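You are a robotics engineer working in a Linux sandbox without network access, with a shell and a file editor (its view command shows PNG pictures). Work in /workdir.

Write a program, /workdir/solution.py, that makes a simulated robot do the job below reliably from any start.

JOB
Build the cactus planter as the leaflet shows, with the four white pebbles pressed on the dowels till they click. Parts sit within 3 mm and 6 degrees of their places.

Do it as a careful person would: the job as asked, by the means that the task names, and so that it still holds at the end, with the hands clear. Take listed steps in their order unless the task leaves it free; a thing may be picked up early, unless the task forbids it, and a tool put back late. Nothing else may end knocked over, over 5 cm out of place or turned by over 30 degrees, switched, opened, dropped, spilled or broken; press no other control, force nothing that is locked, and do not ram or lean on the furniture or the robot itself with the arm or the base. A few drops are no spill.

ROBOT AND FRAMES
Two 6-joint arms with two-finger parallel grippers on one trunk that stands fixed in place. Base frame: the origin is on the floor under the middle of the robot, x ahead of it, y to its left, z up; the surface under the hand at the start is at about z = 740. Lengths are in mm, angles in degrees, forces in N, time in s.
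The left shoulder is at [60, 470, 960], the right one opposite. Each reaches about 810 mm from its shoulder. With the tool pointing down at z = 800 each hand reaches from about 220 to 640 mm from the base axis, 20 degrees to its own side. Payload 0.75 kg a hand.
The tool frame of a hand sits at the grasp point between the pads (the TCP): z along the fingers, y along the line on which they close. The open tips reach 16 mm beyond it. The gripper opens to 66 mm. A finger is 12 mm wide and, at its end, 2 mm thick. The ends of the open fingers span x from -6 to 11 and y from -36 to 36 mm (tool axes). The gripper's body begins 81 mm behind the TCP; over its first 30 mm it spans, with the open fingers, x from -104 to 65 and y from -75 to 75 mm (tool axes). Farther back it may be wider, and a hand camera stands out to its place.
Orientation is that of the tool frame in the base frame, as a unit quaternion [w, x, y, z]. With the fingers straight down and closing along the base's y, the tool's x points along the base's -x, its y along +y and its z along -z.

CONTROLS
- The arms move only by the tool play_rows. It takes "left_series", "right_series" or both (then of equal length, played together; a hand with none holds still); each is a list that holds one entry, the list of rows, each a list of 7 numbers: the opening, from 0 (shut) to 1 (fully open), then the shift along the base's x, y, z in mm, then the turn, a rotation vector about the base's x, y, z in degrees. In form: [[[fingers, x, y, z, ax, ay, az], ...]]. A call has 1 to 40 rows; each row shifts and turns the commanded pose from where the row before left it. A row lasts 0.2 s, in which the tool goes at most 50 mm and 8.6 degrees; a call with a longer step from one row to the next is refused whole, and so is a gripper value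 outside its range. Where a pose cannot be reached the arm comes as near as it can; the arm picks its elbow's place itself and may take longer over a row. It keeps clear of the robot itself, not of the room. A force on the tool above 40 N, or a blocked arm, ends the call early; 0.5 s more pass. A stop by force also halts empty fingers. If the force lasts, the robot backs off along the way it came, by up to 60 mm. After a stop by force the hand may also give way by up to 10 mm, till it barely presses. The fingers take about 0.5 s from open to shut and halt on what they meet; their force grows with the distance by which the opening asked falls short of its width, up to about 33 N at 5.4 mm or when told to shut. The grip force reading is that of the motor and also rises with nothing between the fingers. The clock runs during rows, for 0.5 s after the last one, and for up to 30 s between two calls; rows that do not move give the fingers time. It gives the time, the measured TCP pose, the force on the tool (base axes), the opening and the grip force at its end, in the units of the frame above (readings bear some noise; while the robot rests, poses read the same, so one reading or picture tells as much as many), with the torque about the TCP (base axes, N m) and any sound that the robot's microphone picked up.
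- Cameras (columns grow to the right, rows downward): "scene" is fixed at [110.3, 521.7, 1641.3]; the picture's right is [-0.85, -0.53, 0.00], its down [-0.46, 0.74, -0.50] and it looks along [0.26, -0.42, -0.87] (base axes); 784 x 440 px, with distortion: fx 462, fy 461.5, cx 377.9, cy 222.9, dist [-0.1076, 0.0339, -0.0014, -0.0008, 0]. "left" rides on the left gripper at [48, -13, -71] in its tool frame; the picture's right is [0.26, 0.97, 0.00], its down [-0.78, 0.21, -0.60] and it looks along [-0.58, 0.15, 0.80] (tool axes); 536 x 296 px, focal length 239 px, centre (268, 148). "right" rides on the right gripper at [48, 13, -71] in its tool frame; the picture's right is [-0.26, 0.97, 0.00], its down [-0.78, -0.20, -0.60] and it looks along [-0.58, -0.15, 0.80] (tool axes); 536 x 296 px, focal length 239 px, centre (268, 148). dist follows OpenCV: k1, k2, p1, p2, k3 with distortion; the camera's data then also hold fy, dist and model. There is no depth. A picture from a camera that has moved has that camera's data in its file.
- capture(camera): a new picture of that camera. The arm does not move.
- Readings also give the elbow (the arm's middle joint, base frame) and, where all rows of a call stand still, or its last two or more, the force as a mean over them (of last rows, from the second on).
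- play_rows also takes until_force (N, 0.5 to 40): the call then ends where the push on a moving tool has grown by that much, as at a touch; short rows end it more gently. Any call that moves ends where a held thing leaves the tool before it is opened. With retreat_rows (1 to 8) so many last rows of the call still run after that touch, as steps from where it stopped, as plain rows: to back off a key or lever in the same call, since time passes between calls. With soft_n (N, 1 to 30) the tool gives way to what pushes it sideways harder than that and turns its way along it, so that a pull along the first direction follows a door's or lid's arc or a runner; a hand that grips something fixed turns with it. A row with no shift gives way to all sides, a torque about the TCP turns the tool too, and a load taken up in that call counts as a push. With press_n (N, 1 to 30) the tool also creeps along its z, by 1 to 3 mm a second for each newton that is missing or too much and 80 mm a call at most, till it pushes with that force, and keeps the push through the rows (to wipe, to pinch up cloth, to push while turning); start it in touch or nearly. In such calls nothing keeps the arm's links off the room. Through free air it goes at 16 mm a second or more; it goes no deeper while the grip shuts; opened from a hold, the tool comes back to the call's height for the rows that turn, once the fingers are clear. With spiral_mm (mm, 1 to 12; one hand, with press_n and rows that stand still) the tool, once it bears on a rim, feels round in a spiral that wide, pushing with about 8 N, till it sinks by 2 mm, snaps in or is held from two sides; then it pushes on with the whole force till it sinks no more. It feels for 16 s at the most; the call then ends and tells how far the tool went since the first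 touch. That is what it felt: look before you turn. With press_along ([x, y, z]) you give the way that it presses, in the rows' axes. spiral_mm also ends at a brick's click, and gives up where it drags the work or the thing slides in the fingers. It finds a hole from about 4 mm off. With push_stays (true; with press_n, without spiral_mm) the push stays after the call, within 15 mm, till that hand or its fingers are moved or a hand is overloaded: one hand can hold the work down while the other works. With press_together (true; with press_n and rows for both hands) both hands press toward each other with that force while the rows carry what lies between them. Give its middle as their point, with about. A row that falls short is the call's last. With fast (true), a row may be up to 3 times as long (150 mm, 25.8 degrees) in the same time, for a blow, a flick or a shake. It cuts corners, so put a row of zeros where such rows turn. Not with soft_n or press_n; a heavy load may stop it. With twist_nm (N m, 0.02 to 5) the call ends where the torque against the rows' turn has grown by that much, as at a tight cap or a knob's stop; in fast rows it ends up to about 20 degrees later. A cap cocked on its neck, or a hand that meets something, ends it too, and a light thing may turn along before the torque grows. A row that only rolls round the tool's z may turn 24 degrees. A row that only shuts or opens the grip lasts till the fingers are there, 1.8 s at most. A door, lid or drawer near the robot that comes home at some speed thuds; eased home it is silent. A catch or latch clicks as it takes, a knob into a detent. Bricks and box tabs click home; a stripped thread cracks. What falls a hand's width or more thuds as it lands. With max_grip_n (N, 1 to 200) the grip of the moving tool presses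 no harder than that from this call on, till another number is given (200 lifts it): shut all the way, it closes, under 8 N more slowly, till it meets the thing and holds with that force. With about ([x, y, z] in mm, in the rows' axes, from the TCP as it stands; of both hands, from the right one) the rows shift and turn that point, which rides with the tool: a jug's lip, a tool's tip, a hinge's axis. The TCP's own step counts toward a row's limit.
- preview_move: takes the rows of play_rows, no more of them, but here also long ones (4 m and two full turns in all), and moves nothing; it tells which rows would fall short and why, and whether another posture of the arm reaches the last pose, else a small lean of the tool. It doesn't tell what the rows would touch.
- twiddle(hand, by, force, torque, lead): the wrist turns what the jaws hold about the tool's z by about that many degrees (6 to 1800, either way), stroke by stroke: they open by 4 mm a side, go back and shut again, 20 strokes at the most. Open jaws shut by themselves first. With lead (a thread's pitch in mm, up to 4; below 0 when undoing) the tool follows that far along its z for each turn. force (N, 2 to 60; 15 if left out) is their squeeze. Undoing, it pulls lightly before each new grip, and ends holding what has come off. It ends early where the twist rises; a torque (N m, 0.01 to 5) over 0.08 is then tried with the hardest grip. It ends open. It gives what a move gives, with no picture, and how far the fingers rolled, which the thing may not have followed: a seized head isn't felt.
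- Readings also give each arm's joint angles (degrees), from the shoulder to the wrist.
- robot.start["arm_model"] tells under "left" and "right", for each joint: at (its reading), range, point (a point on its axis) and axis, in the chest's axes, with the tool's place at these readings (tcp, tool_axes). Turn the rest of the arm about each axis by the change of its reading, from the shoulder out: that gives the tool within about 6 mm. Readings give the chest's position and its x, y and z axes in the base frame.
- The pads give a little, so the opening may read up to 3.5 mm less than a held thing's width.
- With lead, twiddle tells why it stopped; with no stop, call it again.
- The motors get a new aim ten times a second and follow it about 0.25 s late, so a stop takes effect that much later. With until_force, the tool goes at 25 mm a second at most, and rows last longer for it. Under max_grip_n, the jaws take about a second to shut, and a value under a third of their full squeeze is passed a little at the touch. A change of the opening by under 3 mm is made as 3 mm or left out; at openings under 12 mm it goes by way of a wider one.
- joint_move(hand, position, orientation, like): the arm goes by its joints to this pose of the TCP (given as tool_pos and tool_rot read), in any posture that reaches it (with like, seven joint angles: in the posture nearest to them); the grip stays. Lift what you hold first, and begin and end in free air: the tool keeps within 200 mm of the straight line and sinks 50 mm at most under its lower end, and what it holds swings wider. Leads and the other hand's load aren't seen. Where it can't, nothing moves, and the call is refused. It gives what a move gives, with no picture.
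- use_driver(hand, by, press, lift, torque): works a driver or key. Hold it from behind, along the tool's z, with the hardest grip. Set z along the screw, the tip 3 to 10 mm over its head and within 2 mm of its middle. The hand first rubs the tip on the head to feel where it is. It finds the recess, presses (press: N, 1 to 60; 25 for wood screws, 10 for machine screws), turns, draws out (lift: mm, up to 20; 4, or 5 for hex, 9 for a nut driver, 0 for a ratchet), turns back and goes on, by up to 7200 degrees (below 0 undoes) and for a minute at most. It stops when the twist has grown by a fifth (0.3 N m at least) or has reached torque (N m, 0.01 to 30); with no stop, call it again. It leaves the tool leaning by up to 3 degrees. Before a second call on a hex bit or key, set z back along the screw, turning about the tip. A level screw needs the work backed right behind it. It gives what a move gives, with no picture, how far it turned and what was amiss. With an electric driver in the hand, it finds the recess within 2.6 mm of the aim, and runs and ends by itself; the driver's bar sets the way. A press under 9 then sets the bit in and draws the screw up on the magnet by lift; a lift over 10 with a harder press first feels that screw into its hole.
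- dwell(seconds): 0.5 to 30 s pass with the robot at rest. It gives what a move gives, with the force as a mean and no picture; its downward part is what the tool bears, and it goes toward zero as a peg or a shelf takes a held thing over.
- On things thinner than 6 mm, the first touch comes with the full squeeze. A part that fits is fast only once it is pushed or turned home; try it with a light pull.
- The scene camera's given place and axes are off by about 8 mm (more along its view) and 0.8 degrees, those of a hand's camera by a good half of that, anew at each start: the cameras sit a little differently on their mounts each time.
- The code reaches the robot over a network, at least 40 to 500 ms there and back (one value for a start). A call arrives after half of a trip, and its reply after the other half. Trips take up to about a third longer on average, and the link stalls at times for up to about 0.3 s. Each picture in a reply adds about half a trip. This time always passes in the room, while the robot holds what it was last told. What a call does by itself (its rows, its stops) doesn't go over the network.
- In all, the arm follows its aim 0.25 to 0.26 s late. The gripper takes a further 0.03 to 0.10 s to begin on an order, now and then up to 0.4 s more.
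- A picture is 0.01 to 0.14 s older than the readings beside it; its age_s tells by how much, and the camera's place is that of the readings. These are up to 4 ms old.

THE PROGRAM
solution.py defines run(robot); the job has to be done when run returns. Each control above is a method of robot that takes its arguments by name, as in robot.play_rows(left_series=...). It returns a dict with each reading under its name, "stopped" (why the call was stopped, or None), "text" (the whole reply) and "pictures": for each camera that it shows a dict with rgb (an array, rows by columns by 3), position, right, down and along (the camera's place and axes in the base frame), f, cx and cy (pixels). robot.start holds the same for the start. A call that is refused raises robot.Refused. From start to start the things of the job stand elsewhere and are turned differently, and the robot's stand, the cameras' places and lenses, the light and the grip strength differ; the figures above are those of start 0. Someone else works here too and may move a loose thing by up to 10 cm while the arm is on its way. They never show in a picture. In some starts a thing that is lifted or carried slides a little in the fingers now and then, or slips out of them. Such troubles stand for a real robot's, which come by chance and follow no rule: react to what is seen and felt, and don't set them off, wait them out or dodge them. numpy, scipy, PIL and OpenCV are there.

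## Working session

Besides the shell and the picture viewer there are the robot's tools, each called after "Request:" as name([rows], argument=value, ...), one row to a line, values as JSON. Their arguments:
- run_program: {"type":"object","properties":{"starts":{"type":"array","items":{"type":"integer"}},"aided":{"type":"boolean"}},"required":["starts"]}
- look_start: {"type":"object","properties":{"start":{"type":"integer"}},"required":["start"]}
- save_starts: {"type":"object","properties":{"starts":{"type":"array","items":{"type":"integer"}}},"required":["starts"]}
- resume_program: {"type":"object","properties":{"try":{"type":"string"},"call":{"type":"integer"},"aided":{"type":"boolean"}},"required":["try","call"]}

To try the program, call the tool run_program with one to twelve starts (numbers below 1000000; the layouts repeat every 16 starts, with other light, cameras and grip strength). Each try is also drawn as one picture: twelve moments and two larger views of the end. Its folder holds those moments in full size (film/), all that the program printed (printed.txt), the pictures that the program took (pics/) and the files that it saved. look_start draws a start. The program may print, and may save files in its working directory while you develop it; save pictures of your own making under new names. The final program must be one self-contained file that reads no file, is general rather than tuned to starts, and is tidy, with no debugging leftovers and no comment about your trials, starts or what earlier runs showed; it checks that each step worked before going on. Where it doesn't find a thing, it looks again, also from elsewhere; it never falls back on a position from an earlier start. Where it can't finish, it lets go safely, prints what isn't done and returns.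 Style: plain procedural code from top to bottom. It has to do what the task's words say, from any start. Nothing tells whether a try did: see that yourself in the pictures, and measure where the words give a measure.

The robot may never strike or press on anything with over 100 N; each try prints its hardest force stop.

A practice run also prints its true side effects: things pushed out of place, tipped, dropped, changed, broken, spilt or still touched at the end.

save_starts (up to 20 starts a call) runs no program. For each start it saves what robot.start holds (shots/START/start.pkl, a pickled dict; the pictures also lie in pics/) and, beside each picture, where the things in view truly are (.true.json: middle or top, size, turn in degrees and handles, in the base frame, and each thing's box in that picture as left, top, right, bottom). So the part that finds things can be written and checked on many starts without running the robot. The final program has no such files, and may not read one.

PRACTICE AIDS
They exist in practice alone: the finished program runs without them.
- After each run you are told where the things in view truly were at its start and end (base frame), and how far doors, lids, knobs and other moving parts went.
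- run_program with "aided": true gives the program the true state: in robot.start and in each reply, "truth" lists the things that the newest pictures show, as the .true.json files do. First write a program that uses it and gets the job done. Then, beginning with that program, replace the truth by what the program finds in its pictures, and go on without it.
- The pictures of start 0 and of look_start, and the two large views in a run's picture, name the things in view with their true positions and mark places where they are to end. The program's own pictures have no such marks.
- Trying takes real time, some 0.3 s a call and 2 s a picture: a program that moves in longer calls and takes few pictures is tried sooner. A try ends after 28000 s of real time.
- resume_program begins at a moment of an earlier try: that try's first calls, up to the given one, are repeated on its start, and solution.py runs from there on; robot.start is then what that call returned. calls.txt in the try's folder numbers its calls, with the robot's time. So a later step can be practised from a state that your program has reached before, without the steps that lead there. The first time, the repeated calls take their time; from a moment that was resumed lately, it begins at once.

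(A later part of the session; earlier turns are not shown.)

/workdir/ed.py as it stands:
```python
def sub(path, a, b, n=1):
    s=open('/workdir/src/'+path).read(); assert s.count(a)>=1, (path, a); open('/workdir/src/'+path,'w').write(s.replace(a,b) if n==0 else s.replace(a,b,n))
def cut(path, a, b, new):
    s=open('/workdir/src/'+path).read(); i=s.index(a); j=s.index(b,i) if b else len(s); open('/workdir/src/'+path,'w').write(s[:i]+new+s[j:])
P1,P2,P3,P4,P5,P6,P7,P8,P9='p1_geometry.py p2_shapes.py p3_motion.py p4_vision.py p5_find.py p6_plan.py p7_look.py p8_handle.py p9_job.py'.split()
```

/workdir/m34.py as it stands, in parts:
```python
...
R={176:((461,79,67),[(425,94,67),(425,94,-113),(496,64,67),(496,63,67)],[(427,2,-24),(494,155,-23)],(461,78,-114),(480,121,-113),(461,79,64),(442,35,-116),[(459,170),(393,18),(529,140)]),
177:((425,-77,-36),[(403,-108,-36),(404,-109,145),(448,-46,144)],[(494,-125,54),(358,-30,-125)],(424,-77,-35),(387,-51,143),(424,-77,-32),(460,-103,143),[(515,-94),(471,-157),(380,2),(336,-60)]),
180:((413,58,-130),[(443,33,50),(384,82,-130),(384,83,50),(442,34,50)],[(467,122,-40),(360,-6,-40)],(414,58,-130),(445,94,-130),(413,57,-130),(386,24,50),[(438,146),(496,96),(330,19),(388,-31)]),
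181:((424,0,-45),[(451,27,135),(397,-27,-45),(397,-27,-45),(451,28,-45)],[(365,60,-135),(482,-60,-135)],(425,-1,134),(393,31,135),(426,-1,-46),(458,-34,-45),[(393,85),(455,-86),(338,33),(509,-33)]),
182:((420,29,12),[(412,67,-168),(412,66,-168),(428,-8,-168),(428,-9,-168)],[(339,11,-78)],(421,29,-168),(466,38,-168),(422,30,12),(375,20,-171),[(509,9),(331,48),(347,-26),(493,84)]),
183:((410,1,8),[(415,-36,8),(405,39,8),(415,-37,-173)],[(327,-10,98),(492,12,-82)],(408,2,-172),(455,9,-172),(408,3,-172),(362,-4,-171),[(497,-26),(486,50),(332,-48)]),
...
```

```bash
cd /workdir && ls; ls runs* | tail -50; cat off.py; cat src/p2_shapes.py
```

```text
__pycache__
ab.py
ab2.py
ba0.py
boxfit.py
build.sh
closeups.py
col.py
d.sh
dev.py
dev.txt
devlog.py
dragfit.py
e1.py
e2.py
e3.py
e50.py
e51.py
e52.py
e53.py
e54.py
e55.py
e56.py
e57.py
e58.py
e59.py
e60.py
ed.py
ev.sh
evalfind.py
geo0.py
kin0.py
labels.py
layouts.py
lump2.py
lump3.py
lump4.py
lump5.py
lumpfit.py
m34.py
mont.py
mt.py
off.py
ov.py
pics
pics.py
planter.py
plot.py
replay.py
runs
seg.sh
shapefit.py
shots
solution.py
solution_032.py
solution_034.py
src
src_026
src_027
src_029
src_030
src_031
src_032
src_034
src_ctx4
src_ctx5
src_ctx6
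start0
stub.py
studies.py
survey_opt.py
t.py
t10.py
t11.py
t12.py
t13.py
t14.py
t15.py
t16.py
t17.py
t18.py
t19.py
t2.py
t20.py
t21.py
t22.py
t23.py
t24.py
t25.py
t26.py
t27.py
t28.py
t29.py
t3.py
t30.py
t31.py
t32.py
t33.py
t34.py
t35.py
t36.py
t37.py
t38.py
t39.py
t4.py
t40.py
t41.py
t42.py
t43.py
t44.py
t45.py
t46.py
t47.py
t48.py
t49.py
t5.py
t50.py
t51.py
t52.py
t53.py
t54.py
t55.py
t56.py
t57.py
t58.py
t59.py
t6.py
t60.py
t61.py
t62.py
t63.py
t64.py
t65.py
t66.py
t7.py
t8.py
t9.py
tail_173.py
tail_dev.py
tail_exp.py
tail_res.py
tail_survey.py
tm.py
tr.sh
trk0.py
v
029_start99
030_start129
030_start130
030_start131
030_start132
030_start133
030_start134
030_start135
030_start136
030_start137
030_start138
030_start139
030_start143
031_start144
031_start145
031_start146
031_start147
031_start149
031_start150
031_start152
031_start154
031_start155
031_start156
031_start157
031_start158
032_start160
032_start161
032_start162
032_start163
032_start165
032_start166
032_start168
032_start170
032_start172
032_start173
032_start174
032_start175
033_start173
034_start176
034_start177
034_start180
034_start181
034_start182
034_start183
034_start185
034_start186
034_start187
034_start189
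034_start190
034_start191
"""views of a run of the final program, from its pictures"""
import os; os.environ['OPENBLAS_NUM_THREADS']='1'
import json,glob,time,sys,pickle
import planter as P
from planter import *
np.set_printoptions(precision=2,suppress=True,linewidth=200)
P.say=lambda *a:0
def blank():
    real=P.note; P.note=lambda *a:0
    w=new_world(SimpleNamespace(start=0,n=0)); P.note=real
    for a in w.arms.values(): a.joints=PARKED.copy()
    return w
def pics(run,w,lo,hi,opening=66):
    out=[]
    for p in sorted(glob.glob(f'runs/{run}/pics/*_[lr]*.png'),key=lambda p:int(p.split('/')[-1].split('_')[0])):
        n,hand=p.split('/')[-1][:-4].split('_')
        if lo<=int(n)<=hi:
            d=json.load(open(p[:-4]+'.json')); d['rgb']=cv2.imread(p)[...,::-1]; v=new_view(w.arms[hand],d); v.opening=opening; v.n=int(n); out.append(v)
    return out
def painted(V):
    for v in V: mask_fingers(v); paint(v)
    return V


# ---------------------------------------------------------------- shapes

PLATE = 17.0
SLAT = 13.0
DOWEL_TOP = 67.0
DOWELS = np.array([[83.0, 38.0], [83.0, -38.0], [-83.0, 38.0], [-83.0, -38.0]])
BED = (140.0, 50.0, 52.0)
HOLE_PITCH = 46.0
STEM = 16.5
PEBBLE = 20.0


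def solid(corners, colour, rounding=0.0):
    """A convex piece: its face planes, and points along its edges with the faces that meet there."""
    corners = np.array(corners, float)
    hull = ConvexHull(corners)
    normals = hull.equations[:, :3]
    points, ways, faces = [], [], []
    for i, triangle in enumerate(hull.simplices):
        for k, j in enumerate(hull.neighbors[i]):
            if j > i and normals[i] @ normals[j] < 0.99999:
                start, end = corners[np.delete(triangle, k)]
                count = int(np.ceil(length(end - start) / 4))
                points += [start + (end - start) * (n + 0.5) / count for n in range(count)]
                ways += [(end - start) / count] * count
                faces += [normals[[i, j]]] * count
    centre = (corners.max(0) + corners.min(0)) / 2
    return SimpleNamespace(colour=colour, corners=corners[hull.vertices], centre=centre, rounding=rounding,
                           radius=length(corners - centre).max(),
                           planes=np.unique(hull.equations.round(5), axis=0),
                           points=np.array(points), ways=np.array(ways), faces=np.array(faces))


def circle(count):
    angles = np.arange(count) * 2 * np.pi / count
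    return np.c_[np.cos(angles), np.sin(angles), np.zeros(count)]


def block(size, colour, at=(0, 0, 0), rounding=0.6):
    signs = np.array([[x, y, z] for x in (-1, 1) for y in (-1, 1) for z in (-1, 1)])
    return solid(signs * np.array(size) / 2 + at, colour, rounding)


def turned(profile, colour, at=(0, 0, 0), section=circle(16)):
    """A piece as from a lathe, given by pairs of height and radius."""
    return solid(np.vstack([section * radius + height * UP for height, radius in profile]) + at, colour)


def hole(x, y, z, radius=4.6):
    """The rim of a hole in a level face."""
    rim = circle(16) * radius
    return SimpleNamespace(colour="hole", corners=rim + [x, y, z], centre=np.array([x, y, z], float),
                           radius=radius, rounding=0.0, planes=None, points=rim + [x, y, z],
                           ways=np.cross(UP, rim) * np.pi / 8, faces=np.tile([UP, -UP], (16, 1, 1)))


def slat_shape(size, colour):
    return [block((size, 22, SLAT), colour, rounding=1.2)] + [
        hole(end * (size / 2 - 12), 0, face * SLAT / 2) for end in (-1, 1) for face in (-1, 1)]


def stone(size, lumps, profile, colour):
    """A lumpy oval piece; lumps are the first three harmonics of its girth, in per cent."""
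    girth = 1 + np.hstack([circle(24)[np.arange(24) * k % 24, :2] for k in (1, 2, 3)]) @ lumps / 100
    return turned(np.array(profile) * [size[2] / 2, 1], colour, section=circle(24) * girth[:, None] * size / 2)


def pebble_shape():
    profile = [(-1, 0.71), (-0.85, 0.84), (-0.6, 0.94), (-0.2, 1), (0.2, 1), (0.6, 0.95), (0.85, 0.85), (1, 0.74)]
    return [stone((24.7, 22.9, PEBBLE), (0, 0, 0, 0, 0, 3.6), profile, "white"), hole(0, 0, -PEBBLE / 2, 4.4)]


def cactus_shape(size, lumps, colour, flower=None):
    profile = [(-1, 0.76), (-0.9, 0.84), (-0.7, 0.92), (-0.4, 0.98), (0, 1), (0.4, 0.94), (0.7, 0.795), (0.9, 0.58), (1, 0.35)]
    pieces = [stone(size, lumps, profile, colour),
              turned([(-STEM, 3.4), (1 - STEM, 3.95), (0, 3.95)], "wood", at=-UP * size[2] / 2)]
    if flower:
        pieces.append(turned([(0, 2.6), (4.5, 7)], flower, at=UP * size[2] / 2))
    return pieces


SHAPES = {
    "slat board": [block((260, 240, 8), "blue")],
    "cactus board": [block((230, 210, 8), "blue"), block((200, 30, 18), "rail", at=(0, 74.5, 13))],
    "base": [block((196, 106, PLATE - 2.6), "orange", at=(0, 0, 1.3))] + [
        turned([(PLATE, 4), (DOWEL_TOP - 1.5, 4), (DOWEL_TOP, 3)], "wood", at=(x, y, -PLATE / 2), section=circle(12))
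        for x, y in DOWELS],
    "long slat": slat_shape(190, "dark"),
    "short slat": slat_shape(100, "red"),
    "pebble": pebble_shape(),
    "bed": [block(BED, "grey")] + [hole(n * HOLE_PITCH, 0, BED[2] / 2) for n in (-1, 0, 1)],
    "round cactus": cactus_shape((31.9, 28.9, 29.5), (-2.3, -1.5, 0, -0.2, -1.5, -3.1), "lime", "pink"),
    "tall cactus": cactus_shape((24.6, 20.5, 53.1), (2.3, 1.0, 0, -0.45, 3.5, -0.8), "green"),
    "flat cactus": cactus_shape((33.4, 17.3, 40.4), (3.4, 1.5, 0, -0.2, 1.7, -1.9), "teal", "yellow"),
}
SPOTS = {  # the pale spots on the cacti
    "round cactus": [(0.4, -11.9, 9.0), (5.4, 10.9, 9.1), (-12.2, 6.3, 7.1), (-7.5, -11.6, 6.4), (12.6, -4.2, 8.8),
                     (-12.1, 0.5, 11.1), (-12.1, -7.5, 7.7), (-13.7, -8.4, 0.2), (11.7, -8.5, 6.3), (7.5, -8.1, 11.4),
                     (-12.4, -4.3, 10.2), (-7.2, 5.7, 12.7), (10.7, 5.4, 9.5), (-4.8, 7.1, 13.1), (12.8, 6.8, 0.6)],
    "tall cactus": [(5.5, 6.5, 18.4), (-8.4, -4.2, 17.1), (10.6, 0.0, 17.0), (12.3, 0.9, 7.4), (-7.2, 5.5, 18.4),
                    (-3.4, -8.2, 15.6), (2.3, -7.6, 18.4), (6.0, 1.9, 24.7), (1.2, -9.6, 5.5), (-3.7, 9.7, 5.8),
                    (-4.5, 1.2, 25.9), (5.5, -2.4, 24.9), (-3.9, -3.8, 24.9), (-7.7, -7.7, 3.3), (5.5, -8.5, 5.0)],
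    "flat cactus": [(5.7, 6.2, 14.0), (-3.2, -6.9, 11.9), (10.2, -3.4, 15.8), (-8.3, 5.0, 14.6), (6.7, -7.4, 3.5),
                    (-12.0, 5.7, 0.9), (-13.3, 1.4, 11.3), (-3.3, 8.7, -0.1), (-4.5, -8.0, 0.6), (-8.9, -7.1, 0.6),
                    (-7.2, -6.7, 9.8), (13.9, 4.6, 3.2), (12.4, 1.2, 15.3)],
}
CORNERS = {kind: np.vstack([piece.corners for piece in pieces]) for kind, pieces in SHAPES.items()}


def finger_shape(side):
    """One finger of the shut gripper, from rows of z and the spans in x and y there."""
    rows = [(15.5, (-1.5, 7.5), (0, 2.6)), (-17, (-11, 15), (2.2, 15.5)), (-36, (-20, 19.5), (5.5, 22.5)),
            (-48, (-24, 27), (6, 28)), (-85, (-20, 20), (5, 25))]
    return [solid([[x, side * y, z] for z, xs, ys in pair for x in xs for y in ys], "black")
            for pair in zip(rows, rows[1:])]


COLOURS = sorted({piece.colour for pieces in SHAPES.values() for piece in pieces})
FINGERS = {side: finger_shape(side) for side in (-1, 1)}


def hit_distances(piece, pose, eye, rays, swell=0.0):
    """How many ray lengths from the eye each ray enters the piece; infinite where it misses."""
    out = np.full(len(rays), np.inf)
    towards = apply(pose, piece.centre) - eye
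    along = rays @ towards
    near = towards @ towards - along**2 / (rays**2).sum(1) < (piece.radius + 2 * abs(swell)) ** 2
    if piece.planes is None or not near.any():
        return out
    normals = piece.planes[:, :3] @ pose[:3, :3].T
    gaps = normals @ (eye - pose[:3, 3]) + piece.planes[:, 3] - swell
    rates = rays[near] @ normals.T + 1e-9
    crossings = -gaps / rates
    enter = np.where(rates < 0, crossings, -np.inf).max(1)
    leave = np.where(rates > 0, crossings, np.inf).min(1)
    out[near] = np.where((enter < leave) & (leave > 0), enter, np.inf)
    return out
```

```bash
cd /workdir && cat > m34b.py <<'E'
exec(open('m34.py').read().split('for n,')[0])
np.set_printoptions(precision=1,suppress=True,linewidth=200)
for n,(b,L,S,bed,ro,ta,fl,P) in R.items():
    # least squares frame from base, slats and pebbles
    a=np.radians(b[2]); M=np.array([[np.cos(a),np.sin(a)],[-np.sin(a),np.cos(a)]])
    loc=lambda p:M@(np.array(p[:2])-b[:2])
    src=[np.zeros(2)]*2;dst=[np.array(b[:2],float)]*2
    for ps,t in ((L,(0,38)),(S,(83,0)),(P,(83,38))):
        for p in ps: src.append(np.sign(loc(p))*t); dst.append(np.array(p[:2],float))
    src,dst=np.array(src),np.array(dst); sm,dm=src.mean(0),dst.mean(0)
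    H=(src-sm).T@(dst-dm); a=np.arctan2(H[0,1]-H[1,0],H[0,0]+H[1,1]); Rm=np.array([[np.cos(a),-np.sin(a)],[np.sin(a),np.cos(a)]])
    c=dm-Rm@sm
    loc=lambda p:Rm.T@(np.array(p[:2])-c)
    s=np.sign(loc(ro)[0])
    o=lambda p,x:s*loc(p)-[x,0]
    print(n,'base off',c-b[:2],'bed',o(bed,0),'yaw %.1f'%((bed[2]-np.degrees(a)+90)%180-90),'round',o(ro,46),'tall',o(ta,0) if ta else '-','flat',o(fl,-46),'| worst %.1f'%max(np.hypot(*o(p,x)) for p,x in ((bed,0),(ro,46),(fl,-46),(ta or bed,0))))
E
python m34b.py; ls runs/034_start185; cat runs/034_start185/printed.txt; tail -5 runs/034_start185/calls.txt; cat tail_dev.py; ls -la v/*.pkl
```

```text
176 base off [-0.3 -0.2] bed [-0.6 -0.6] yaw -0.5 round [ 0.4 -0.9] tall [ 0.3 -0.2] flat [-1.6 -0.3] | worst 1.7
177 base off [ 0.5 -0.3] bed [1.4 0.7] yaw 0.3 round [0.6 0.9] tall [1.4 0.7] flat [3.  1.1] | worst 3.2
180 base off [ 0.2 -0.2] bed [ 0.7 -0.5] yaw 0.2 round [ 2.2 -0.9] tall [-0.7 -0.4] flat [ 2.6 -1.1] | worst 2.9
181 base off [-0.2  0. ] bed [-1.5 -0.1] yaw -0.5 round [-2.3  0.3] tall [-2.2 -0.8] flat [-2.2 -0.6] | worst 2.4
182 base off [ 0.  -0.1] bed [ 1.  -0.1] yaw -0.3 round [ 0.9 -0.9] tall [2.2 0.7] flat [0.1 0.9] | worst 2.3
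183 base off [-0.3  0. ] bed [-1.5  1.2] yaw 0.3 round [0.  1.8] tall [-1.4  2.2] flat [-1.9  1.4] | worst 2.6
185 base off [-0.2  0.2] bed [ 1.6 -0.6] yaw 0.5 round [1.5 0.1] tall [ 0.4 -1.3] flat [3.3 0.3] | worst 3.3
186 base off [-0.1  0.4] bed [ 1.2 -1.1] yaw -0.1 round [ 0.5 -0.8] tall [-0.2 -1.2] flat [ 0.5 -1.5] | worst 1.6
187 base off [-0.1  0.1] bed [ 0.6 -0.7] yaw 0.0 round [ 0.6 -0.4] tall [ 0.6 -0.7] flat [ 1.3 -0.3] | worst 1.3
189 base off [-0.2 -0.5] bed [-0.4 -0.4] yaw -0.3 round [ 0.1 -1.3] tall - flat [-0.9  0.5] | worst 1.3
190 base off [-0.1 -0. ] bed [0.3 2.7] yaw 0.5 round [-0.7  2.4] tall [0.9 1.9] flat [1.9 2.2] | worst 2.9
191 base off [-0.4 -0.1] bed [1.4 1.1] yaw -0.1 round [1.4 1.2] tall [2.4 1. ] flat [1.4 1.9] | worst 2.6
calls.txt
film
film.png
pics
printed.txt
solution.py
The planter is built.
851 1692.8 s play_rows
852 1694.1 s play_rows
853 1696.2 s play_rows
854 1697.5 s play_rows
855 1702.2 s play_rows


def run(robot, run=run):
    import sys, pickle, os, time, traceback; sys.path.insert(0, '/workdir'); import devlog, json
    np.set_printoptions(precision=2, suppress=True, linewidth=200)
    robot = devlog.Log(robot, globals())
    opts = json.load(open('opts.json' if os.path.exists('opts.json') else '/workdir/v/opts.json')); json.dump(opts, open('opts.json', 'w'))
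    globals().update(opts.get('set', {}))
    if 'stages' in opts: globals()['open_seats'] = lambda world, f=open_seats: [s for s in f(world) if s.stage in opts['stages']]
    try: run(robot)
    except Exception:
        say(traceback.format_exc()); print(traceback.format_exc()[-400:])
    print('cpu %.0f' % time.process_time())
-rw-r--r-- 1 agent agent     96125 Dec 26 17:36 v/al.pkl
-rw-r--r-- 1 agent agent   5566533 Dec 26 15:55 v/body.pkl
-rw-r--r-- 1 agent agent 550190094 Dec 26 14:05 v/cacti.pkl
-rw-r--r-- 1 agent agent      1499 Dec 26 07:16 v/cal0.pkl
-rw-r--r-- 1 agent agent      1499 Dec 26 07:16 v/cal10.pkl
-rw-r--r-- 1 agent agent      1547 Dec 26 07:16 v/cal11.pkl
-rw-r--r-- 1 agent agent      1499 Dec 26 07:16 v/cal3.pkl
-rw-r--r-- 1 agent agent      1547 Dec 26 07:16 v/cal5.pkl
-rw-r--r-- 1 agent agent      1547 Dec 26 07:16 v/cal8.pkl
-rw-r--r-- 1 agent agent   5326612 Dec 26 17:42 v/cd_flat_026_start72_1351.pkl
-rw-r--r-- 1 agent agent   5326628 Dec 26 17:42 v/cd_flat_026_start73_1076.pkl
-rw-r--r-- 1 agent agent   5326680 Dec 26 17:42 v/cd_flat_026_start73_1140.pkl
-rw-r--r-- 1 agent agent   5326642 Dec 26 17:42 v/cd_flat_026_start76_699.pkl
-rw-r--r-- 1 agent agent   5326699 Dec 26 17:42 v/cd_flat_026_start76_776.pkl
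-rw-r--r-- 1 agent agent   5326627 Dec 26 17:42 v/cd_flat_026_start77_1167.pkl
-rw-r--r-- 1 agent agent   5326689 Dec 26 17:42 v/cd_flat_026_start77_1282.pkl
-rw-r--r-- 1 agent agent   5326635 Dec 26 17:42 v/cd_flat_026_start78_714.pkl
-rw-r--r-- 1 agent agent   5326692 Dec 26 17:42 v/cd_flat_026_start78_790.pkl
-rw-r--r-- 1 agent agent   5326699 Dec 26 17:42 v/cd_flat_026_start80_709.pkl
-rw-r--r-- 1 agent agent   5326637 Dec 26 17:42 v/cd_flat_026_start81_764.pkl
-rw-r--r-- 1 agent agent   5326699 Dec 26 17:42 v/cd_flat_026_start81_883.pkl
-rw-r--r-- 1 agent agent   5326645 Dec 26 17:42 v/cd_flat_026_start82_607.pkl
-rw-r--r-- 1 agent agent   5326714 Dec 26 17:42 v/cd_flat_026_start82_727.pkl
-rw-r--r-- 1 agent agent   5326657 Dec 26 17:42 v/cd_flat_026_start85_1133.pkl
-rw-r--r-- 1 agent agent   5326651 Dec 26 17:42 v/cd_flat_026_start85_735.pkl
-rw-r--r-- 1 agent agent   5326635 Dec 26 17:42 v/cd_flat_027_start101_860.pkl
-rw-r--r-- 1 agent agent   5326692 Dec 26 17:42 v/cd_flat_027_start101_961.pkl
-rw-r--r-- 1 agent agent   5326630 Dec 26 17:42 v/cd_flat_027_start83_664.pkl
-rw-r--r-- 1 agent agent   5326637 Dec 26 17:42 v/cd_flat_027_start84_714.pkl
-rw-r--r-- 1 agent agent   5326689 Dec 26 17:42 v/cd_flat_027_start84_755.pkl
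-rw-r--r-- 1 agent agent   5326634 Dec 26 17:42 v/cd_flat_027_start87_694.pkl
-rw-r--r-- 1 agent agent   5326691 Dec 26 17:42 v/cd_flat_027_start87_774.pkl
-rw-r--r-- 1 agent agent   5326630 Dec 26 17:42 v/cd_flat_027_start88_662.pkl
-rw-r--r-- 1 agent agent   5326692 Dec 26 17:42 v/cd_flat_027_start88_783.pkl
-rw-r--r-- 1 agent agent   5326639 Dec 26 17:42 v/cd_flat_027_start89_716.pkl
-rw-r--r-- 1 agent agent   5326691 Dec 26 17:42 v/cd_flat_027_start89_776.pkl
-rw-r--r-- 1 agent agent   5326646 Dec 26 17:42 v/cd_flat_027_start90_794.pkl
-rw-r--r-- 1 agent agent   5326708 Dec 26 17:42 v/cd_flat_027_start90_915.pkl
-rw-r--r-- 1 agent agent   5326629 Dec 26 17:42 v/cd_flat_027_start93_707.pkl
-rw-r--r-- 1 agent agent   5326691 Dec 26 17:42 v/cd_flat_027_start93_825.pkl
-rw-r--r-- 1 agent agent   5326708 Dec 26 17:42 v/cd_flat_027_start95_1013.pkl
-rw-r--r-- 1 agent agent   5326646 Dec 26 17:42 v/cd_flat_027_start95_894.pkl
-rw-r--r-- 1 agent agent   5326628 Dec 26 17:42 v/cd_flat_027_start96_916.pkl
-rw-r--r-- 1 agent agent   5326680 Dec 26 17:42 v/cd_flat_027_start96_956.pkl
-rw-r--r-- 1 agent agent   5326625 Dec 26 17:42 v/cd_roun_026_start73_1036.pkl
-rw-r--r-- 1 agent agent   5326649 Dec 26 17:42 v/cd_roun_026_start76_739.pkl
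-rw-r--r-- 1 agent agent   5326705 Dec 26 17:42 v/cd_roun_026_start76_788.pkl
-rw-r--r-- 1 agent agent   5326709 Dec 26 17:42 v/cd_roun_026_start76_817.pkl
-rw-r--r-- 1 agent agent   5326634 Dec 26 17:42 v/cd_roun_026_start77_1205.pkl
-rw-r--r-- 1 agent agent   5326706 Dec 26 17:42 v/cd_roun_026_start77_1295.pkl
-rw-r--r-- 1 agent agent   5326642 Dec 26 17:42 v/cd_roun_026_start78_753.pkl
-rw-r--r-- 1 agent agent   5326709 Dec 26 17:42 v/cd_roun_026_start78_826.pkl
-rw-r--r-- 1 agent agent   5326649 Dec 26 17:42 v/cd_roun_026_start80_674.pkl
-rw-r--r-- 1 agent agent   5326709 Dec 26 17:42 v/cd_roun_026_start80_744.pkl
-rw-r--r-- 1 agent agent   5326644 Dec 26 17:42 v/cd_roun_026_start81_805.pkl
-rw-r--r-- 1 agent agent   5326709 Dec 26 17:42 v/cd_roun_026_start81_921.pkl
-rw-r--r-- 1 agent agent   5326724 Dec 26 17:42 v/cd_roun_026_start82_739.pkl
-rw-r--r-- 1 agent agent   5326709 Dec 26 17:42 v/cd_roun_027_start101_1002.pkl
-rw-r--r-- 1 agent agent   5326698 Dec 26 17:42 v/cd_roun_027_start101_973.pkl
-rw-r--r-- 1 agent agent   5326629 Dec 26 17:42 v/cd_roun_027_start84_630.pkl
-rw-r--r-- 1 agent agent   5326706 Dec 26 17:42 v/cd_roun_027_start84_768.pkl
-rw-r--r-- 1 agent agent   5326631 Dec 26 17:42 v/cd_roun_027_start87_654.pkl
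-rw-r--r-- 1 agent agent   5326701 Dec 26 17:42 v/cd_roun_027_start87_786.pkl
-rw-r--r-- 1 agent agent   5326642 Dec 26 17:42 v/cd_roun_027_start88_743.pkl
-rw-r--r-- 1 agent agent   5326709 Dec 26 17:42 v/cd_roun_027_start88_796.pkl
-rw-r--r-- 1 agent agent   5326636 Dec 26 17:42 v/cd_roun_027_start89_677.pkl
-rw-r--r-- 1 agent agent   5326701 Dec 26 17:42 v/cd_roun_027_start89_816.pkl
-rw-r--r-- 1 agent agent   5326658 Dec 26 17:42 v/cd_roun_027_start90_877.pkl
-rw-r--r-- 1 agent agent   5326718 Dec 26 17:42 v/cd_roun_027_start90_927.pkl
-rw-r--r-- 1 agent agent   5326641 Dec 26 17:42 v/cd_roun_027_start93_787.pkl
-rw-r--r-- 1 agent agent   5326708 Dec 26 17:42 v/cd_roun_027_start93_859.pkl
-rw-r--r-- 1 agent agent   5326731 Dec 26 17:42 v/cd_roun_027_start95_1072.pkl
-rw-r--r-- 1 agent agent   5326735 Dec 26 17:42 v/cd_roun_027_start95_1096.pkl
-rw-r--r-- 1 agent agent   5326653 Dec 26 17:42 v/cd_roun_027_start95_933.pkl
-rw-r--r-- 1 agent agent   5326686 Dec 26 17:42 v/cd_roun_027_start96_1020.pkl
-rw-r--r-- 1 agent agent   5326690 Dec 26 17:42 v/cd_roun_027_start96_1045.pkl
-rw-r--r-- 1 agent agent   5326625 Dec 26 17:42 v/cd_roun_027_start96_879.pkl
-rw-r--r-- 1 agent agent   5326680 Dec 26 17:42 v/cd_tall_026_start73_1146.pkl
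-rw-r--r-- 1 agent agent   5326618 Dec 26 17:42 v/cd_tall_026_start73_833.pkl
-rw-r--r-- 1 agent agent   5326637 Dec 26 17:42 v/cd_tall_026_start76_663.pkl
-rw-r--r-- 1 agent agent   5326703 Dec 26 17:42 v/cd_tall_026_start76_782.pkl
-rw-r--r-- 1 agent agent   5326637 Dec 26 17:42 v/cd_tall_026_start77_1242.pkl
-rw-r--r-- 1 agent agent   5326693 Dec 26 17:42 v/cd_tall_026_start77_1288.pkl
-rw-r--r-- 1 agent agent   5326630 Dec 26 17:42 v/cd_tall_026_start78_646.pkl
-rw-r--r-- 1 agent agent   5326692 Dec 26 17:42 v/cd_tall_026_start78_796.pkl
-rw-r--r-- 1 agent agent   5326703 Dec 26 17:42 v/cd_tall_026_start78_820.pkl
-rw-r--r-- 1 agent agent   5326699 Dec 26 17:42 v/cd_tall_026_start80_715.pkl
-rw-r--r-- 1 agent agent   5326703 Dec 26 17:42 v/cd_tall_026_start80_737.pkl
-rw-r--r-- 1 agent agent   5326647 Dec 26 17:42 v/cd_tall_026_start81_843.pkl
-rw-r--r-- 1 agent agent   5326699 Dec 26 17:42 v/cd_tall_026_start81_889.pkl
-rw-r--r-- 1 agent agent   5326703 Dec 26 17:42 v/cd_tall_026_start81_915.pkl
-rw-r--r-- 1 agent agent   5326662 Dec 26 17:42 v/cd_tall_026_start82_688.pkl
-rw-r--r-- 1 agent agent   5326718 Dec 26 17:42 v/cd_tall_026_start82_733.pkl
-rw-r--r-- 1 agent agent   5326663 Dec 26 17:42 v/cd_tall_026_start85_1362.pkl
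-rw-r--r-- 1 agent agent   5326640 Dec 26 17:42 v/cd_tall_027_start101_898.pkl
-rw-r--r-- 1 agent agent   5326696 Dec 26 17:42 v/cd_tall_027_start101_967.pkl
-rw-r--r-- 1 agent agent   5326632 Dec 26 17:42 v/cd_tall_027_start84_671.pkl
-rw-r--r-- 1 agent agent   5326700 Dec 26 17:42 v/cd_tall_027_start84_762.pkl
-rw-r--r-- 1 agent agent   5326639 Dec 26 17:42 v/cd_tall_027_start87_734.pkl
-rw-r--r-- 1 agent agent   5326695 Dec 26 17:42 v/cd_tall_027_start87_780.pkl
-rw-r--r-- 1 agent agent   5326635 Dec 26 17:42 v/cd_tall_027_start88_703.pkl
-rw-r--r-- 1 agent agent   5326696 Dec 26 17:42 v/cd_tall_027_start88_789.pkl
-rw-r--r-- 1 agent agent   5326629 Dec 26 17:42 v/cd_tall_027_start89_609.pkl
-rw-r--r-- 1 agent agent   5326691 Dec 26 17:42 v/cd_tall_027_start89_782.pkl
-rw-r--r-- 1 agent agent   5326695 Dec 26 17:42 v/cd_tall_027_start89_810.pkl
-rw-r--r-- 1 agent agent   5326651 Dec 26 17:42 v/cd_tall_027_start90_835.pkl
-rw-r--r-- 1 agent agent   5326712 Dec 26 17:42 v/cd_tall_027_start90_921.pkl
-rw-r--r-- 1 agent agent   5326634 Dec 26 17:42 v/cd_tall_027_start93_746.pkl
-rw-r--r-- 1 agent agent   5326691 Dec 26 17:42 v/cd_tall_027_start93_831.pkl
-rw-r--r-- 1 agent agent   5326695 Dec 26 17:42 v/cd_tall_027_start93_852.pkl
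-rw-r--r-- 1 agent agent   5326708 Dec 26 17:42 v/cd_tall_027_start95_1019.pkl
-rw-r--r-- 1 agent agent   5326722 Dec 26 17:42 v/cd_tall_027_start95_1042.pkl
-rw-r--r-- 1 agent agent   5326729 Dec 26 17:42 v/cd_tall_027_start95_1066.pkl
-rw-r--r-- 1 agent agent   5326656 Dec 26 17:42 v/cd_tall_027_start95_973.pkl
-rw-r--r-- 1 agent agent   5326684 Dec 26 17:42 v/cd_tall_027_start96_1014.pkl
-rw-r--r-- 1 agent agent   5326680 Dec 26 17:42 v/cd_tall_027_start96_962.pkl
-rw-r--r-- 1 agent agent   5326694 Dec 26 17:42 v/cd_tall_027_start96_990.pkl
-rw-r--r-- 1 agent agent 253308893 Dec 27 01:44 v/checks.pkl
-rw-r--r-- 1 agent agent 857934221 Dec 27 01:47 v/checks2.pkl
-rw-r--r-- 1 agent agent   5914746 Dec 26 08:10 v/eq.pkl
-rw-r--r-- 1 agent agent 112641660 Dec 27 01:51 v/hand0.pkl
-rw-r--r-- 1 agent agent  71936946 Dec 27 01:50 v/hand1.pkl
-rw-r--r-- 1 agent agent   1775406 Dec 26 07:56 v/labels.pkl
-rw-r--r-- 1 agent agent       332 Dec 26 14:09 v/lump_flat.pkl
-rw-r--r-- 1 agent agent       332 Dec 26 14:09 v/lump_roun.pkl
-rw-r--r-- 1 agent agent       332 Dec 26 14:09 v/lump_tall.pkl
-rw-r--r-- 1 agent agent    564942 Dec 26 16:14 v/peb10.pkl
-rw-r--r-- 1 agent agent    564940 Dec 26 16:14 v/peb11.pkl
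-rw-r--r-- 1 agent agent  59056046 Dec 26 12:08 v/peb_024_start42.pkl
-rw-r--r-- 1 agent agent  33180034 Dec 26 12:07 v/peb_024_start43.pkl
-rw-r--r-- 1 agent agent 165449497 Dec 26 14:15 v/pebbles.pkl
-rw-r--r-- 1 agent agent    128841 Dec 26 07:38 v/sag.pkl
-rw-r--r-- 1 agent agent      3870 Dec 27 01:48 v/spots.pkl
-rw-r--r-- 1 agent agent 350863382 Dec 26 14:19 v/studies.pkl
-rw-r--r-- 1 agent agent    875239 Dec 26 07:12 v/trk0.pkl
-rw-r--r-- 1 agent agent   1077585 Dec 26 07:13 v/trk10.pkl
-rw-r--r-- 1 agent agent   1142893 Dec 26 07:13 v/trk11.pkl
-rw-r--r-- 1 agent agent   1148735 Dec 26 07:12 v/trk3.pkl
-rw-r--r-- 1 agent agent    767571 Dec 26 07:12 v/trk5.pkl
-rw-r--r-- 1 agent agent    850433 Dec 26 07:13 v/trk8.pkl
-rw-r--r-- 1 agent agent    559712 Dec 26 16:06 v/w32.pkl
-rw-r--r-- 1 agent agent    559712 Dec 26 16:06 v/w33.pkl
-rw-r--r-- 1 agent agent    559712 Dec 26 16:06 v/w34.pkl
-rw-r--r-- 1 agent agent    559712 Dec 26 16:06 v/w35.pkl
-rw-r--r-- 1 agent agent    559712 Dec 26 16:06 v/w36.pkl
-rw-r--r-- 1 agent agent    559712 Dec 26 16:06 v/w37.pkl
-rw-r--r-- 1 agent agent    559712 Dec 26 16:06 v/w38.pkl
-rw-r--r-- 1 agent agent    559712 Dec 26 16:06 v/w39.pkl
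-rw-r--r-- 1 agent agent    559712 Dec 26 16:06 v/w40.pkl
-rw-r--r-- 1 agent agent    559712 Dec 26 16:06 v/w41.pkl
-rw-r--r-- 1 agent agent    559712 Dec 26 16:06 v/w42.pkl
-rw-r--r-- 1 agent agent    559712 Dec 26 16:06 v/w43.pkl
-rw-r--r-- 1 agent agent    559712 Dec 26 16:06 v/w44.pkl
-rw-r--r-- 1 agent agent    559712 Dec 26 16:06 v/w45.pkl
-rw-r--r-- 1 agent agent    559712 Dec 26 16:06 v/w46.pkl
-rw-r--r-- 1 agent agent    559712 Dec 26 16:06 v/w47.pkl
```

```bash
cd /workdir && for r in runs/031_* runs/030_*; do echo == $r; grep -A1 -E "CHECKED.*bed|SEATED.*bed" $r/printed.txt | grep -v "^--" | cut -c1-200; done | head -150
```

```text
== runs/031_start144
== runs/031_start145
== runs/031_start146
== runs/031_start147
== runs/031_start149
== runs/031_start150
== runs/031_start152
== runs/031_start154
== runs/031_start155
== runs/031_start156
== runs/031_start157
== runs/031_start158
== runs/030_start129
== runs/030_start130
== runs/030_start131
== runs/030_start132
== runs/030_start133
== runs/030_start134
== runs/030_start135
== runs/030_start136
== runs/030_start137
== runs/030_start138
== runs/030_start139
== runs/030_start143
```

```bash
cd /workdir && cat devlog.py; ls runs/031_start144; cat replay.py; cat e5[5-9].py e60.py | head -150
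```

```text
import pickle, time, numpy as np
KIND={'planter base':'base','gravel bed':'bed','pebble finial':'pebble','round pebble cactus':'round cactus','tall pebble cactus':'tall cactus','flat pebble cactus':'flat cactus'}
class Log:
    """dev wrapper: records every call and reply"""
    def __init__(s, robot, G=None):
        s.robot=robot; s.start=robot.start; s.Refused=robot.Refused; s.G=G
        s.f=open('log.pkl','wb'); s.n=0; s.t0=time.time(); s.time=0; s.put('start',{},robot.start)
    def put(s,name,kw,r):
        r=dict(r); r['pictures']={c:dict(p) for c,p in r.get('pictures',{}).items()}; s.last=r; s.time=r.get('time',s.time)
        pickle.dump((name,kw,r,time.time()-s.t0),s.f); s.f.flush()
    def keep(s,world):
        world.robot=None; pickle.dump(world,open(f'state_{s.n}.pkl','wb')); world.robot=s; s.G['say']('=== state',s.n,'t',s.time)
    def report(s,world,word,thing):
        G=s.G; T=s.last.get('truth',[]); P=G['pose_of'](thing); C=G['CORNERS'][thing.kind]; c=G['apply'](P,(C.min(0)+C.max(0))/2)
        own=[t for t in T if KIND.get(t['name'],t['name'])==thing.kind]; base=[t for t in T if t['name']=='planter base']
        if base: s.base=base[0]
        if not own or 'base' not in s.__dict__: return G['say'](' >',word,s.n,thing.kind)
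        B=G['flat_pose'](*s.base['centre'][:2],748.5,s.base['yaw']*np.pi/180); W=world.base.pose
        if B[:2,0]@W[:2,0]<0: B=B@G['turn'](2,np.pi)
        mine=G['apply'](np.linalg.inv(W),c); t=min(own,key=lambda t:np.linalg.norm(G['apply'](np.linalg.inv(B),t['centre'])-mine)); true=G['apply'](np.linalg.inv(B),t['centre'])
        G['say'](' >',word,s.n,thing.kind,'true-mine',(true-mine).round(1),'z',t['centre'][2],'tilt',t['tilt'],'/%.0f'%(G['lean_of'](P)*57.3),'dyaw %.0f'%((t['yaw']-(G['yaw_of'](P)+G['yaw_of'](B)-G['yaw_of'](W))*57.3+90)%180-90),'' if base else '(old base)')
    def __getattr__(s,name):
        def call(**kw):
            s.n+=1
            r=getattr(s.robot,name)(**kw); s.put(name,kw,r); return r
        return call
def load(path):
    out=[]
    with open(path,'rb') as f:
        while True:
            try: out.append(pickle.load(f))
            except (EOFError,pickle.UnpicklingError): return out
calls.txt
dev.txt
film
film.png
log.pkl
opts.json
pics
printed.txt
solution.py
state_125.pkl
state_162.pkl
state_201.pkl
state_241.pkl
state_277.pkl
state_314.pkl
state_350.pkl
state_366.pkl
state_404.pkl
state_420.pkl
state_458.pkl
state_473.pkl
state_511.pkl
state_526.pkl
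state_574.pkl
state_661.pkl
state_703.pkl
state_746.pkl
state_752.pkl
state_758.pkl
state_765.pkl
state_789.pkl
state_86.pkl
"""python replay.py RUN: re-runs a logged try offline with its own solution.py and stores the state at every refit in RUN/fits.pkl"""
import os,sys,pickle,copy,importlib.util,tempfile
os.environ['OPENBLAS_NUM_THREADS']='1'
import devlog
class Fake:
    class Refused(Exception): pass
    def __init__(s,L): s.L=L; s.start=L[0][2]; s.n=0; s.i=0
    def __getattr__(s,name):
        def call(**kw):
            s.n+=1; s.i+=1
            if s.i>=len(s.L) or s.n>s.hi: raise EOFError
            assert s.L[s.i][0]==name,(s.i,name,s.L[s.i][0]); return s.L[s.i][2]
        return call
def replay(run,lo=0,hi=1e9):
    path='/workdir/runs/'+run; L=devlog.load(path+'/log.pkl'); fake=Fake(L); fake.hi=hi
    spec=importlib.util.spec_from_file_location('old',path+'/solution.py'); m=importlib.util.module_from_spec(spec); spec.loader.exec_module(m)
    out=[]; real=m.refit
    def refit(world,views,*a,**k):
        robot,world.robot=world.robot,None
        out.append((robot.n,pickle.dumps((world,views,a,k)))) if lo<=robot.n<=hi else 0; world.robot=robot
        return real(world,views,*a,**k)
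    m.refit=refit; devlog.Log.keep=lambda *a:0; devlog.Log.put=lambda s,n,k,r:setattr(s,'last',r); os.chdir(tempfile.mkdtemp()); print(os.getcwd())
    os.system(f'cp {path}/opts.json .')
    try: m.run(fake)
    except Exception as e: print('ended by',repr(e))
    pickle.dump(dict(out),open(path+'/fits.pkl','wb')); print([n for n,_ in out])
if __name__=='__main__': replay(sys.argv[1],*map(int,sys.argv[2:]))
from ed import *
sub(P6,'''3.5 + 8 * max(abs(up[1]) - 0.1, 0), abs(x) / 18) for x in spots]''','''3.5 + 8 * max(abs(up[1]) - 0.1, 0), np.inf if on_edge(thing) else abs(x) / 18)
                for x in spots]''')
sub(P6,'''def ways_to_rest(thing):''','''def on_edge(thing):
    return thing.kind.endswith("slat") and not proper(thing)


def ways_to_rest(thing):''')
sub(P8,'''    Where there is no room behind the thing, a stroke begins on its shoulder."""''','''    Where there is no room behind the thing, a stroke begins on its shoulder; a slat on edge is tipped over by its top."""''')
sub(P8,'''    found = []
    for gap in (14, 5, 0, -4, -8):
        tools = np.array([shift(*centre + way * along) @ turns for along in np.linspace(-behind - gap, 45 - min(behind, 25), 8)])
''','''    gaps, end, found = (14, 5, 0, -4, -8), 45 - min(behind, 25), []
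    if on_edge(thing):
        centre, gaps, end = centre + 9 * UP, [-behind], 28
    for gap in gaps:
        tools = np.array([shift(*centre + way * along) @ turns for along in np.linspace(-behind - gap, end, 8)])
''')
sub(P8,'''    for way in circle(12):
        tools, costs = strokes''','''    for way in circle(4)[1::2] @ turn(2, -yaw_of(thing.pose))[:3, :3] if on_edge(thing) else circle(12):
        tools, costs = strokes''')
sub(P8,'''    slide(world, arm, tools[-1], 4)
''','''    glide(world, arm, joints_for(arm.true, tools), 4)
''')
from ed import *
sub(P8,'''TIP = np.array([PAD_X, 0.0, 15.5])
''','''TIP = np.array([PAD_X, 0.0, 15.5])
TIP_EDGES = TIP - np.outer(np.sign(TILTS), [4.5, 0, 0])  # the lowest part of the shut fingertips at each tilt
POKES = turn(1, TILTS) @ TOOL_DOWN @ np.array([shift(*-edge) for edge in TIP_EDGES])  # tool poses that put it at the origin
''')
sub(P8,'''(turn(2, np.arange(18) * 20 * DEG)[:, None] @ turn(1, TILTS[::2]) @ TOOL_DOWN @ shift(*-TIP)).reshape(-1, 4, 4)''','''(turn(2, np.arange(18) * 20 * DEG)[:, None] @ POKES[::2]).reshape(-1, 4, 4)''')
sub(P8,'''centre + 9 * UP, [-behind], 28''','''centre + 10 * UP, [-behind - 1], 28''')
sub(P8,'''    edges = TIP - np.outer(np.sign(TILTS), [4.5, 0, 0])
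    holds = turn(1, TILTS) @ TOOL_DOWN @ np.array([shift(*-edge) for edge in edges])
''','')
s=open(P8).read(); a=s.index('def press_home'); s=s[:a]+s[a:].replace('holds','POKES').replace('edges[i]','TIP_EDGES[i]'); open(P8,'w').write(s)
from ed import *
sub(P8,'''    turns = (turn(2, np.arange(18) * 20 * DEG)[:, None] @ POKES[::2]).reshape(-1, 4, 4)
    gaps, end, found = (14, 5, 0, -4, -8), 45 - min(behind, 25), []
    if on_edge(thing):
        centre, gaps, end = centre + 10 * UP, [-behind - 1], 28
''','''    holds, gaps, end = turn(1, TILTS) @ TOOL_DOWN @ shift(*-TIP), (14, 5, 0, -4, -8), 45 - min(behind, 25)
    if on_edge(thing):
        holds, gaps, end, centre = POKES, [-behind - 1], 28, centre + 10 * UP
    turns, found = (turn(2, np.arange(18) * 20 * DEG)[:, None] @ holds[::2]).reshape(-1, 4, 4), []
''')
from ed import *
sub(P8,'''    glide(world, arm, joints_for(arm.true, tools), 4)
''','''    glide(world, arm, joints_for(arm.true, tools), 4)
    thing.pose = shift(*0.6 * (tools[-1] - tools[0])[:3, 3]) @ thing.pose
''')
from ed import *
sub(P2,'''CORNERS = {kind''','''SPOTS = {  # the pale spots on the cacti
    "round cactus": [(0.4, -11.9, 9.0), (5.4, 10.9, 9.1), (-12.2, 6.3, 7.1), (-7.5, -11.6, 6.4), (12.6, -4.2, 8.8),
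                     (-12.1, 0.5, 11.1), (-12.1, -7.5, 7.7), (-13.7, -8.4, 0.2), (11.7, -8.5, 6.3), (7.5, -8.1, 11.4),
                     (-12.4, -4.3, 10.2), (-7.2, 5.7, 12.7), (10.7, 5.4, 9.5), (-4.8, 7.1, 13.1), (12.8, 6.8, 0.6)],
    "tall cactus": [(5.5, 6.5, 18.4), (-8.4, -4.2, 17.1), (10.6, 0.0, 17.0), (12.3, 0.9, 7.4), (-7.2, 5.5, 18.4),
                    (-3.4, -8.2, 15.6), (2.3, -7.6, 18.4), (6.0, 1.9, 24.7), (1.2, -9.6, 5.5), (-3.7, 9.7, 5.8),
                    (-4.5, 1.2, 25.9), (5.5, -2.4, 24.9), (-3.9, -3.8, 24.9), (-7.7, -7.7, 3.3), (5.5, -8.5, 5.0)],
    "flat cactus": [(5.7, 6.2, 14.0), (-3.2, -6.9, 11.9), (10.2, -3.4, 15.8), (-8.3, 5.0, 14.6), (6.7, -7.4, 3.5),
                    (-12.0, 5.7, 0.9), (-13.3, 1.4, 11.3), (-3.3, 8.7, -0.1), (-4.5, -8.0, 0.6), (-8.9, -7.1, 0.6),
                    (-7.2, -6.7, 9.8), (13.9, 4.6, 3.2), (12.4, 1.2, 15.3)],
}
CORNERS = {kind''')
sub(P5,'''def recognise(''','''def turn_to_spots(views, thing, most):
    """Turns a cactus about its stem, by at most so many degrees, if its spots then match pale places in the views."""
    if thing.kind not in CACTI:
        return
    spots, spins = np.array(SPOTS[thing.kind]), turn(2, np.arange(-most, most, 0.5) * DEG)
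    normals = spots / np.ptp(SHAPES[thing.kind][0].corners, axis=0) ** 2
    places, normals = (points @ np.swapaxes(spins[:, :3, :3], 1, 2) for points in (spots, normals / length(normals)[:, None]))
    match, weight = np.zeros(len(spins)), 1
    for view in views:
        camera = inverse(pose_of(thing, view)) @ camera_of(view)
        rays, pixels = camera[:3, 3] - places, pixels_of(view, camera, places)
        light, scale = np.log(view.rgb.min(2) + np.float32(10)), view.focus / length(rays).mean()
        pale = cv2.GaussianBlur(light, (0, 0), 0.6 * scale) - cv2.GaussianBlur(light, (0, 0), 2 * scale)
        weights = np.maximum((normals * rays).sum(-1) / length(rays) - 0.3, 0) * sample(view.clear, pixels)
        match, weight = match + (weights * sample(pale, pixels)).sum(1), weight + weights.sum(1)
    say("  spots", thing.kind, (match / weight).max(), yaw_of(spins[(match / weight).argmax()]) / DEG) #dev
    if (match / weight).max() > 0.2:
        thing.pose = thing.pose @ spins[(match / weight).argmax()]


def recognise(''')
from ed import *
sub(P7,'''            if length(thing.pose[:2, 3] - point[:2]) < 20:
                return thing
''','''            if length(thing.pose[:2, 3] - point[:2]) < 20:
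                turn_to_spots(views, thing, 180)
                return thing
''')
sub(P7,'''            seat.thing.pose = best_fit(world, views, [seat.thing], trials, 2).pose
''','''            seat.thing.pose = best_fit(world, views, [seat.thing], trials, 2).pose
        turn_to_spots(views, seat.thing, 180)
''')
sub(P8,'''        refit(world, [view], [(thing, skewed * grip_doubt(thing.kind))], 1 + skewed)
''','''        refit(world, [view], [(thing, skewed * grip_doubt(thing.kind))], 1 + skewed)
        turn_to_spots([view], thing, 15)
''')
sub(P8,'''LEEWAY = {"bed": (6, 2), "flat cactus": (6, 2.7), "tall cactus": (8, 2.7), "round cactus": (8, 2.7)}  # degrees and mm
''','''MOST_TURN, MOST_SHIFT = 6 * DEG, 2.2  # how far off the bed and the cacti may seem to sit
''')
sub(P8,'''    off = step_of(inverse(seat.pose @ likeness) @ thing.pose)
''','''    off, ends = inverse(seat.pose @ likeness) @ thing.pose, both_ends(thing.kind, 0)
''')
sub(P8,'''    say(" off", off[2] / DEG, off[3:]) #dev
    error = max(abs(off[2]) / (LEEWAY[thing.kind][0] * DEG), length(off[3:5]) / LEEWAY[thing.kind][1])
''','''    say(" off", yaw_of(off) / DEG, off[:3, 3]) #dev
    error = max(abs(yaw_of(off)) / MOST_TURN, length((apply(off, ends) - ends)[:, :2]).max() / MOST_SHIFT)
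''')
```

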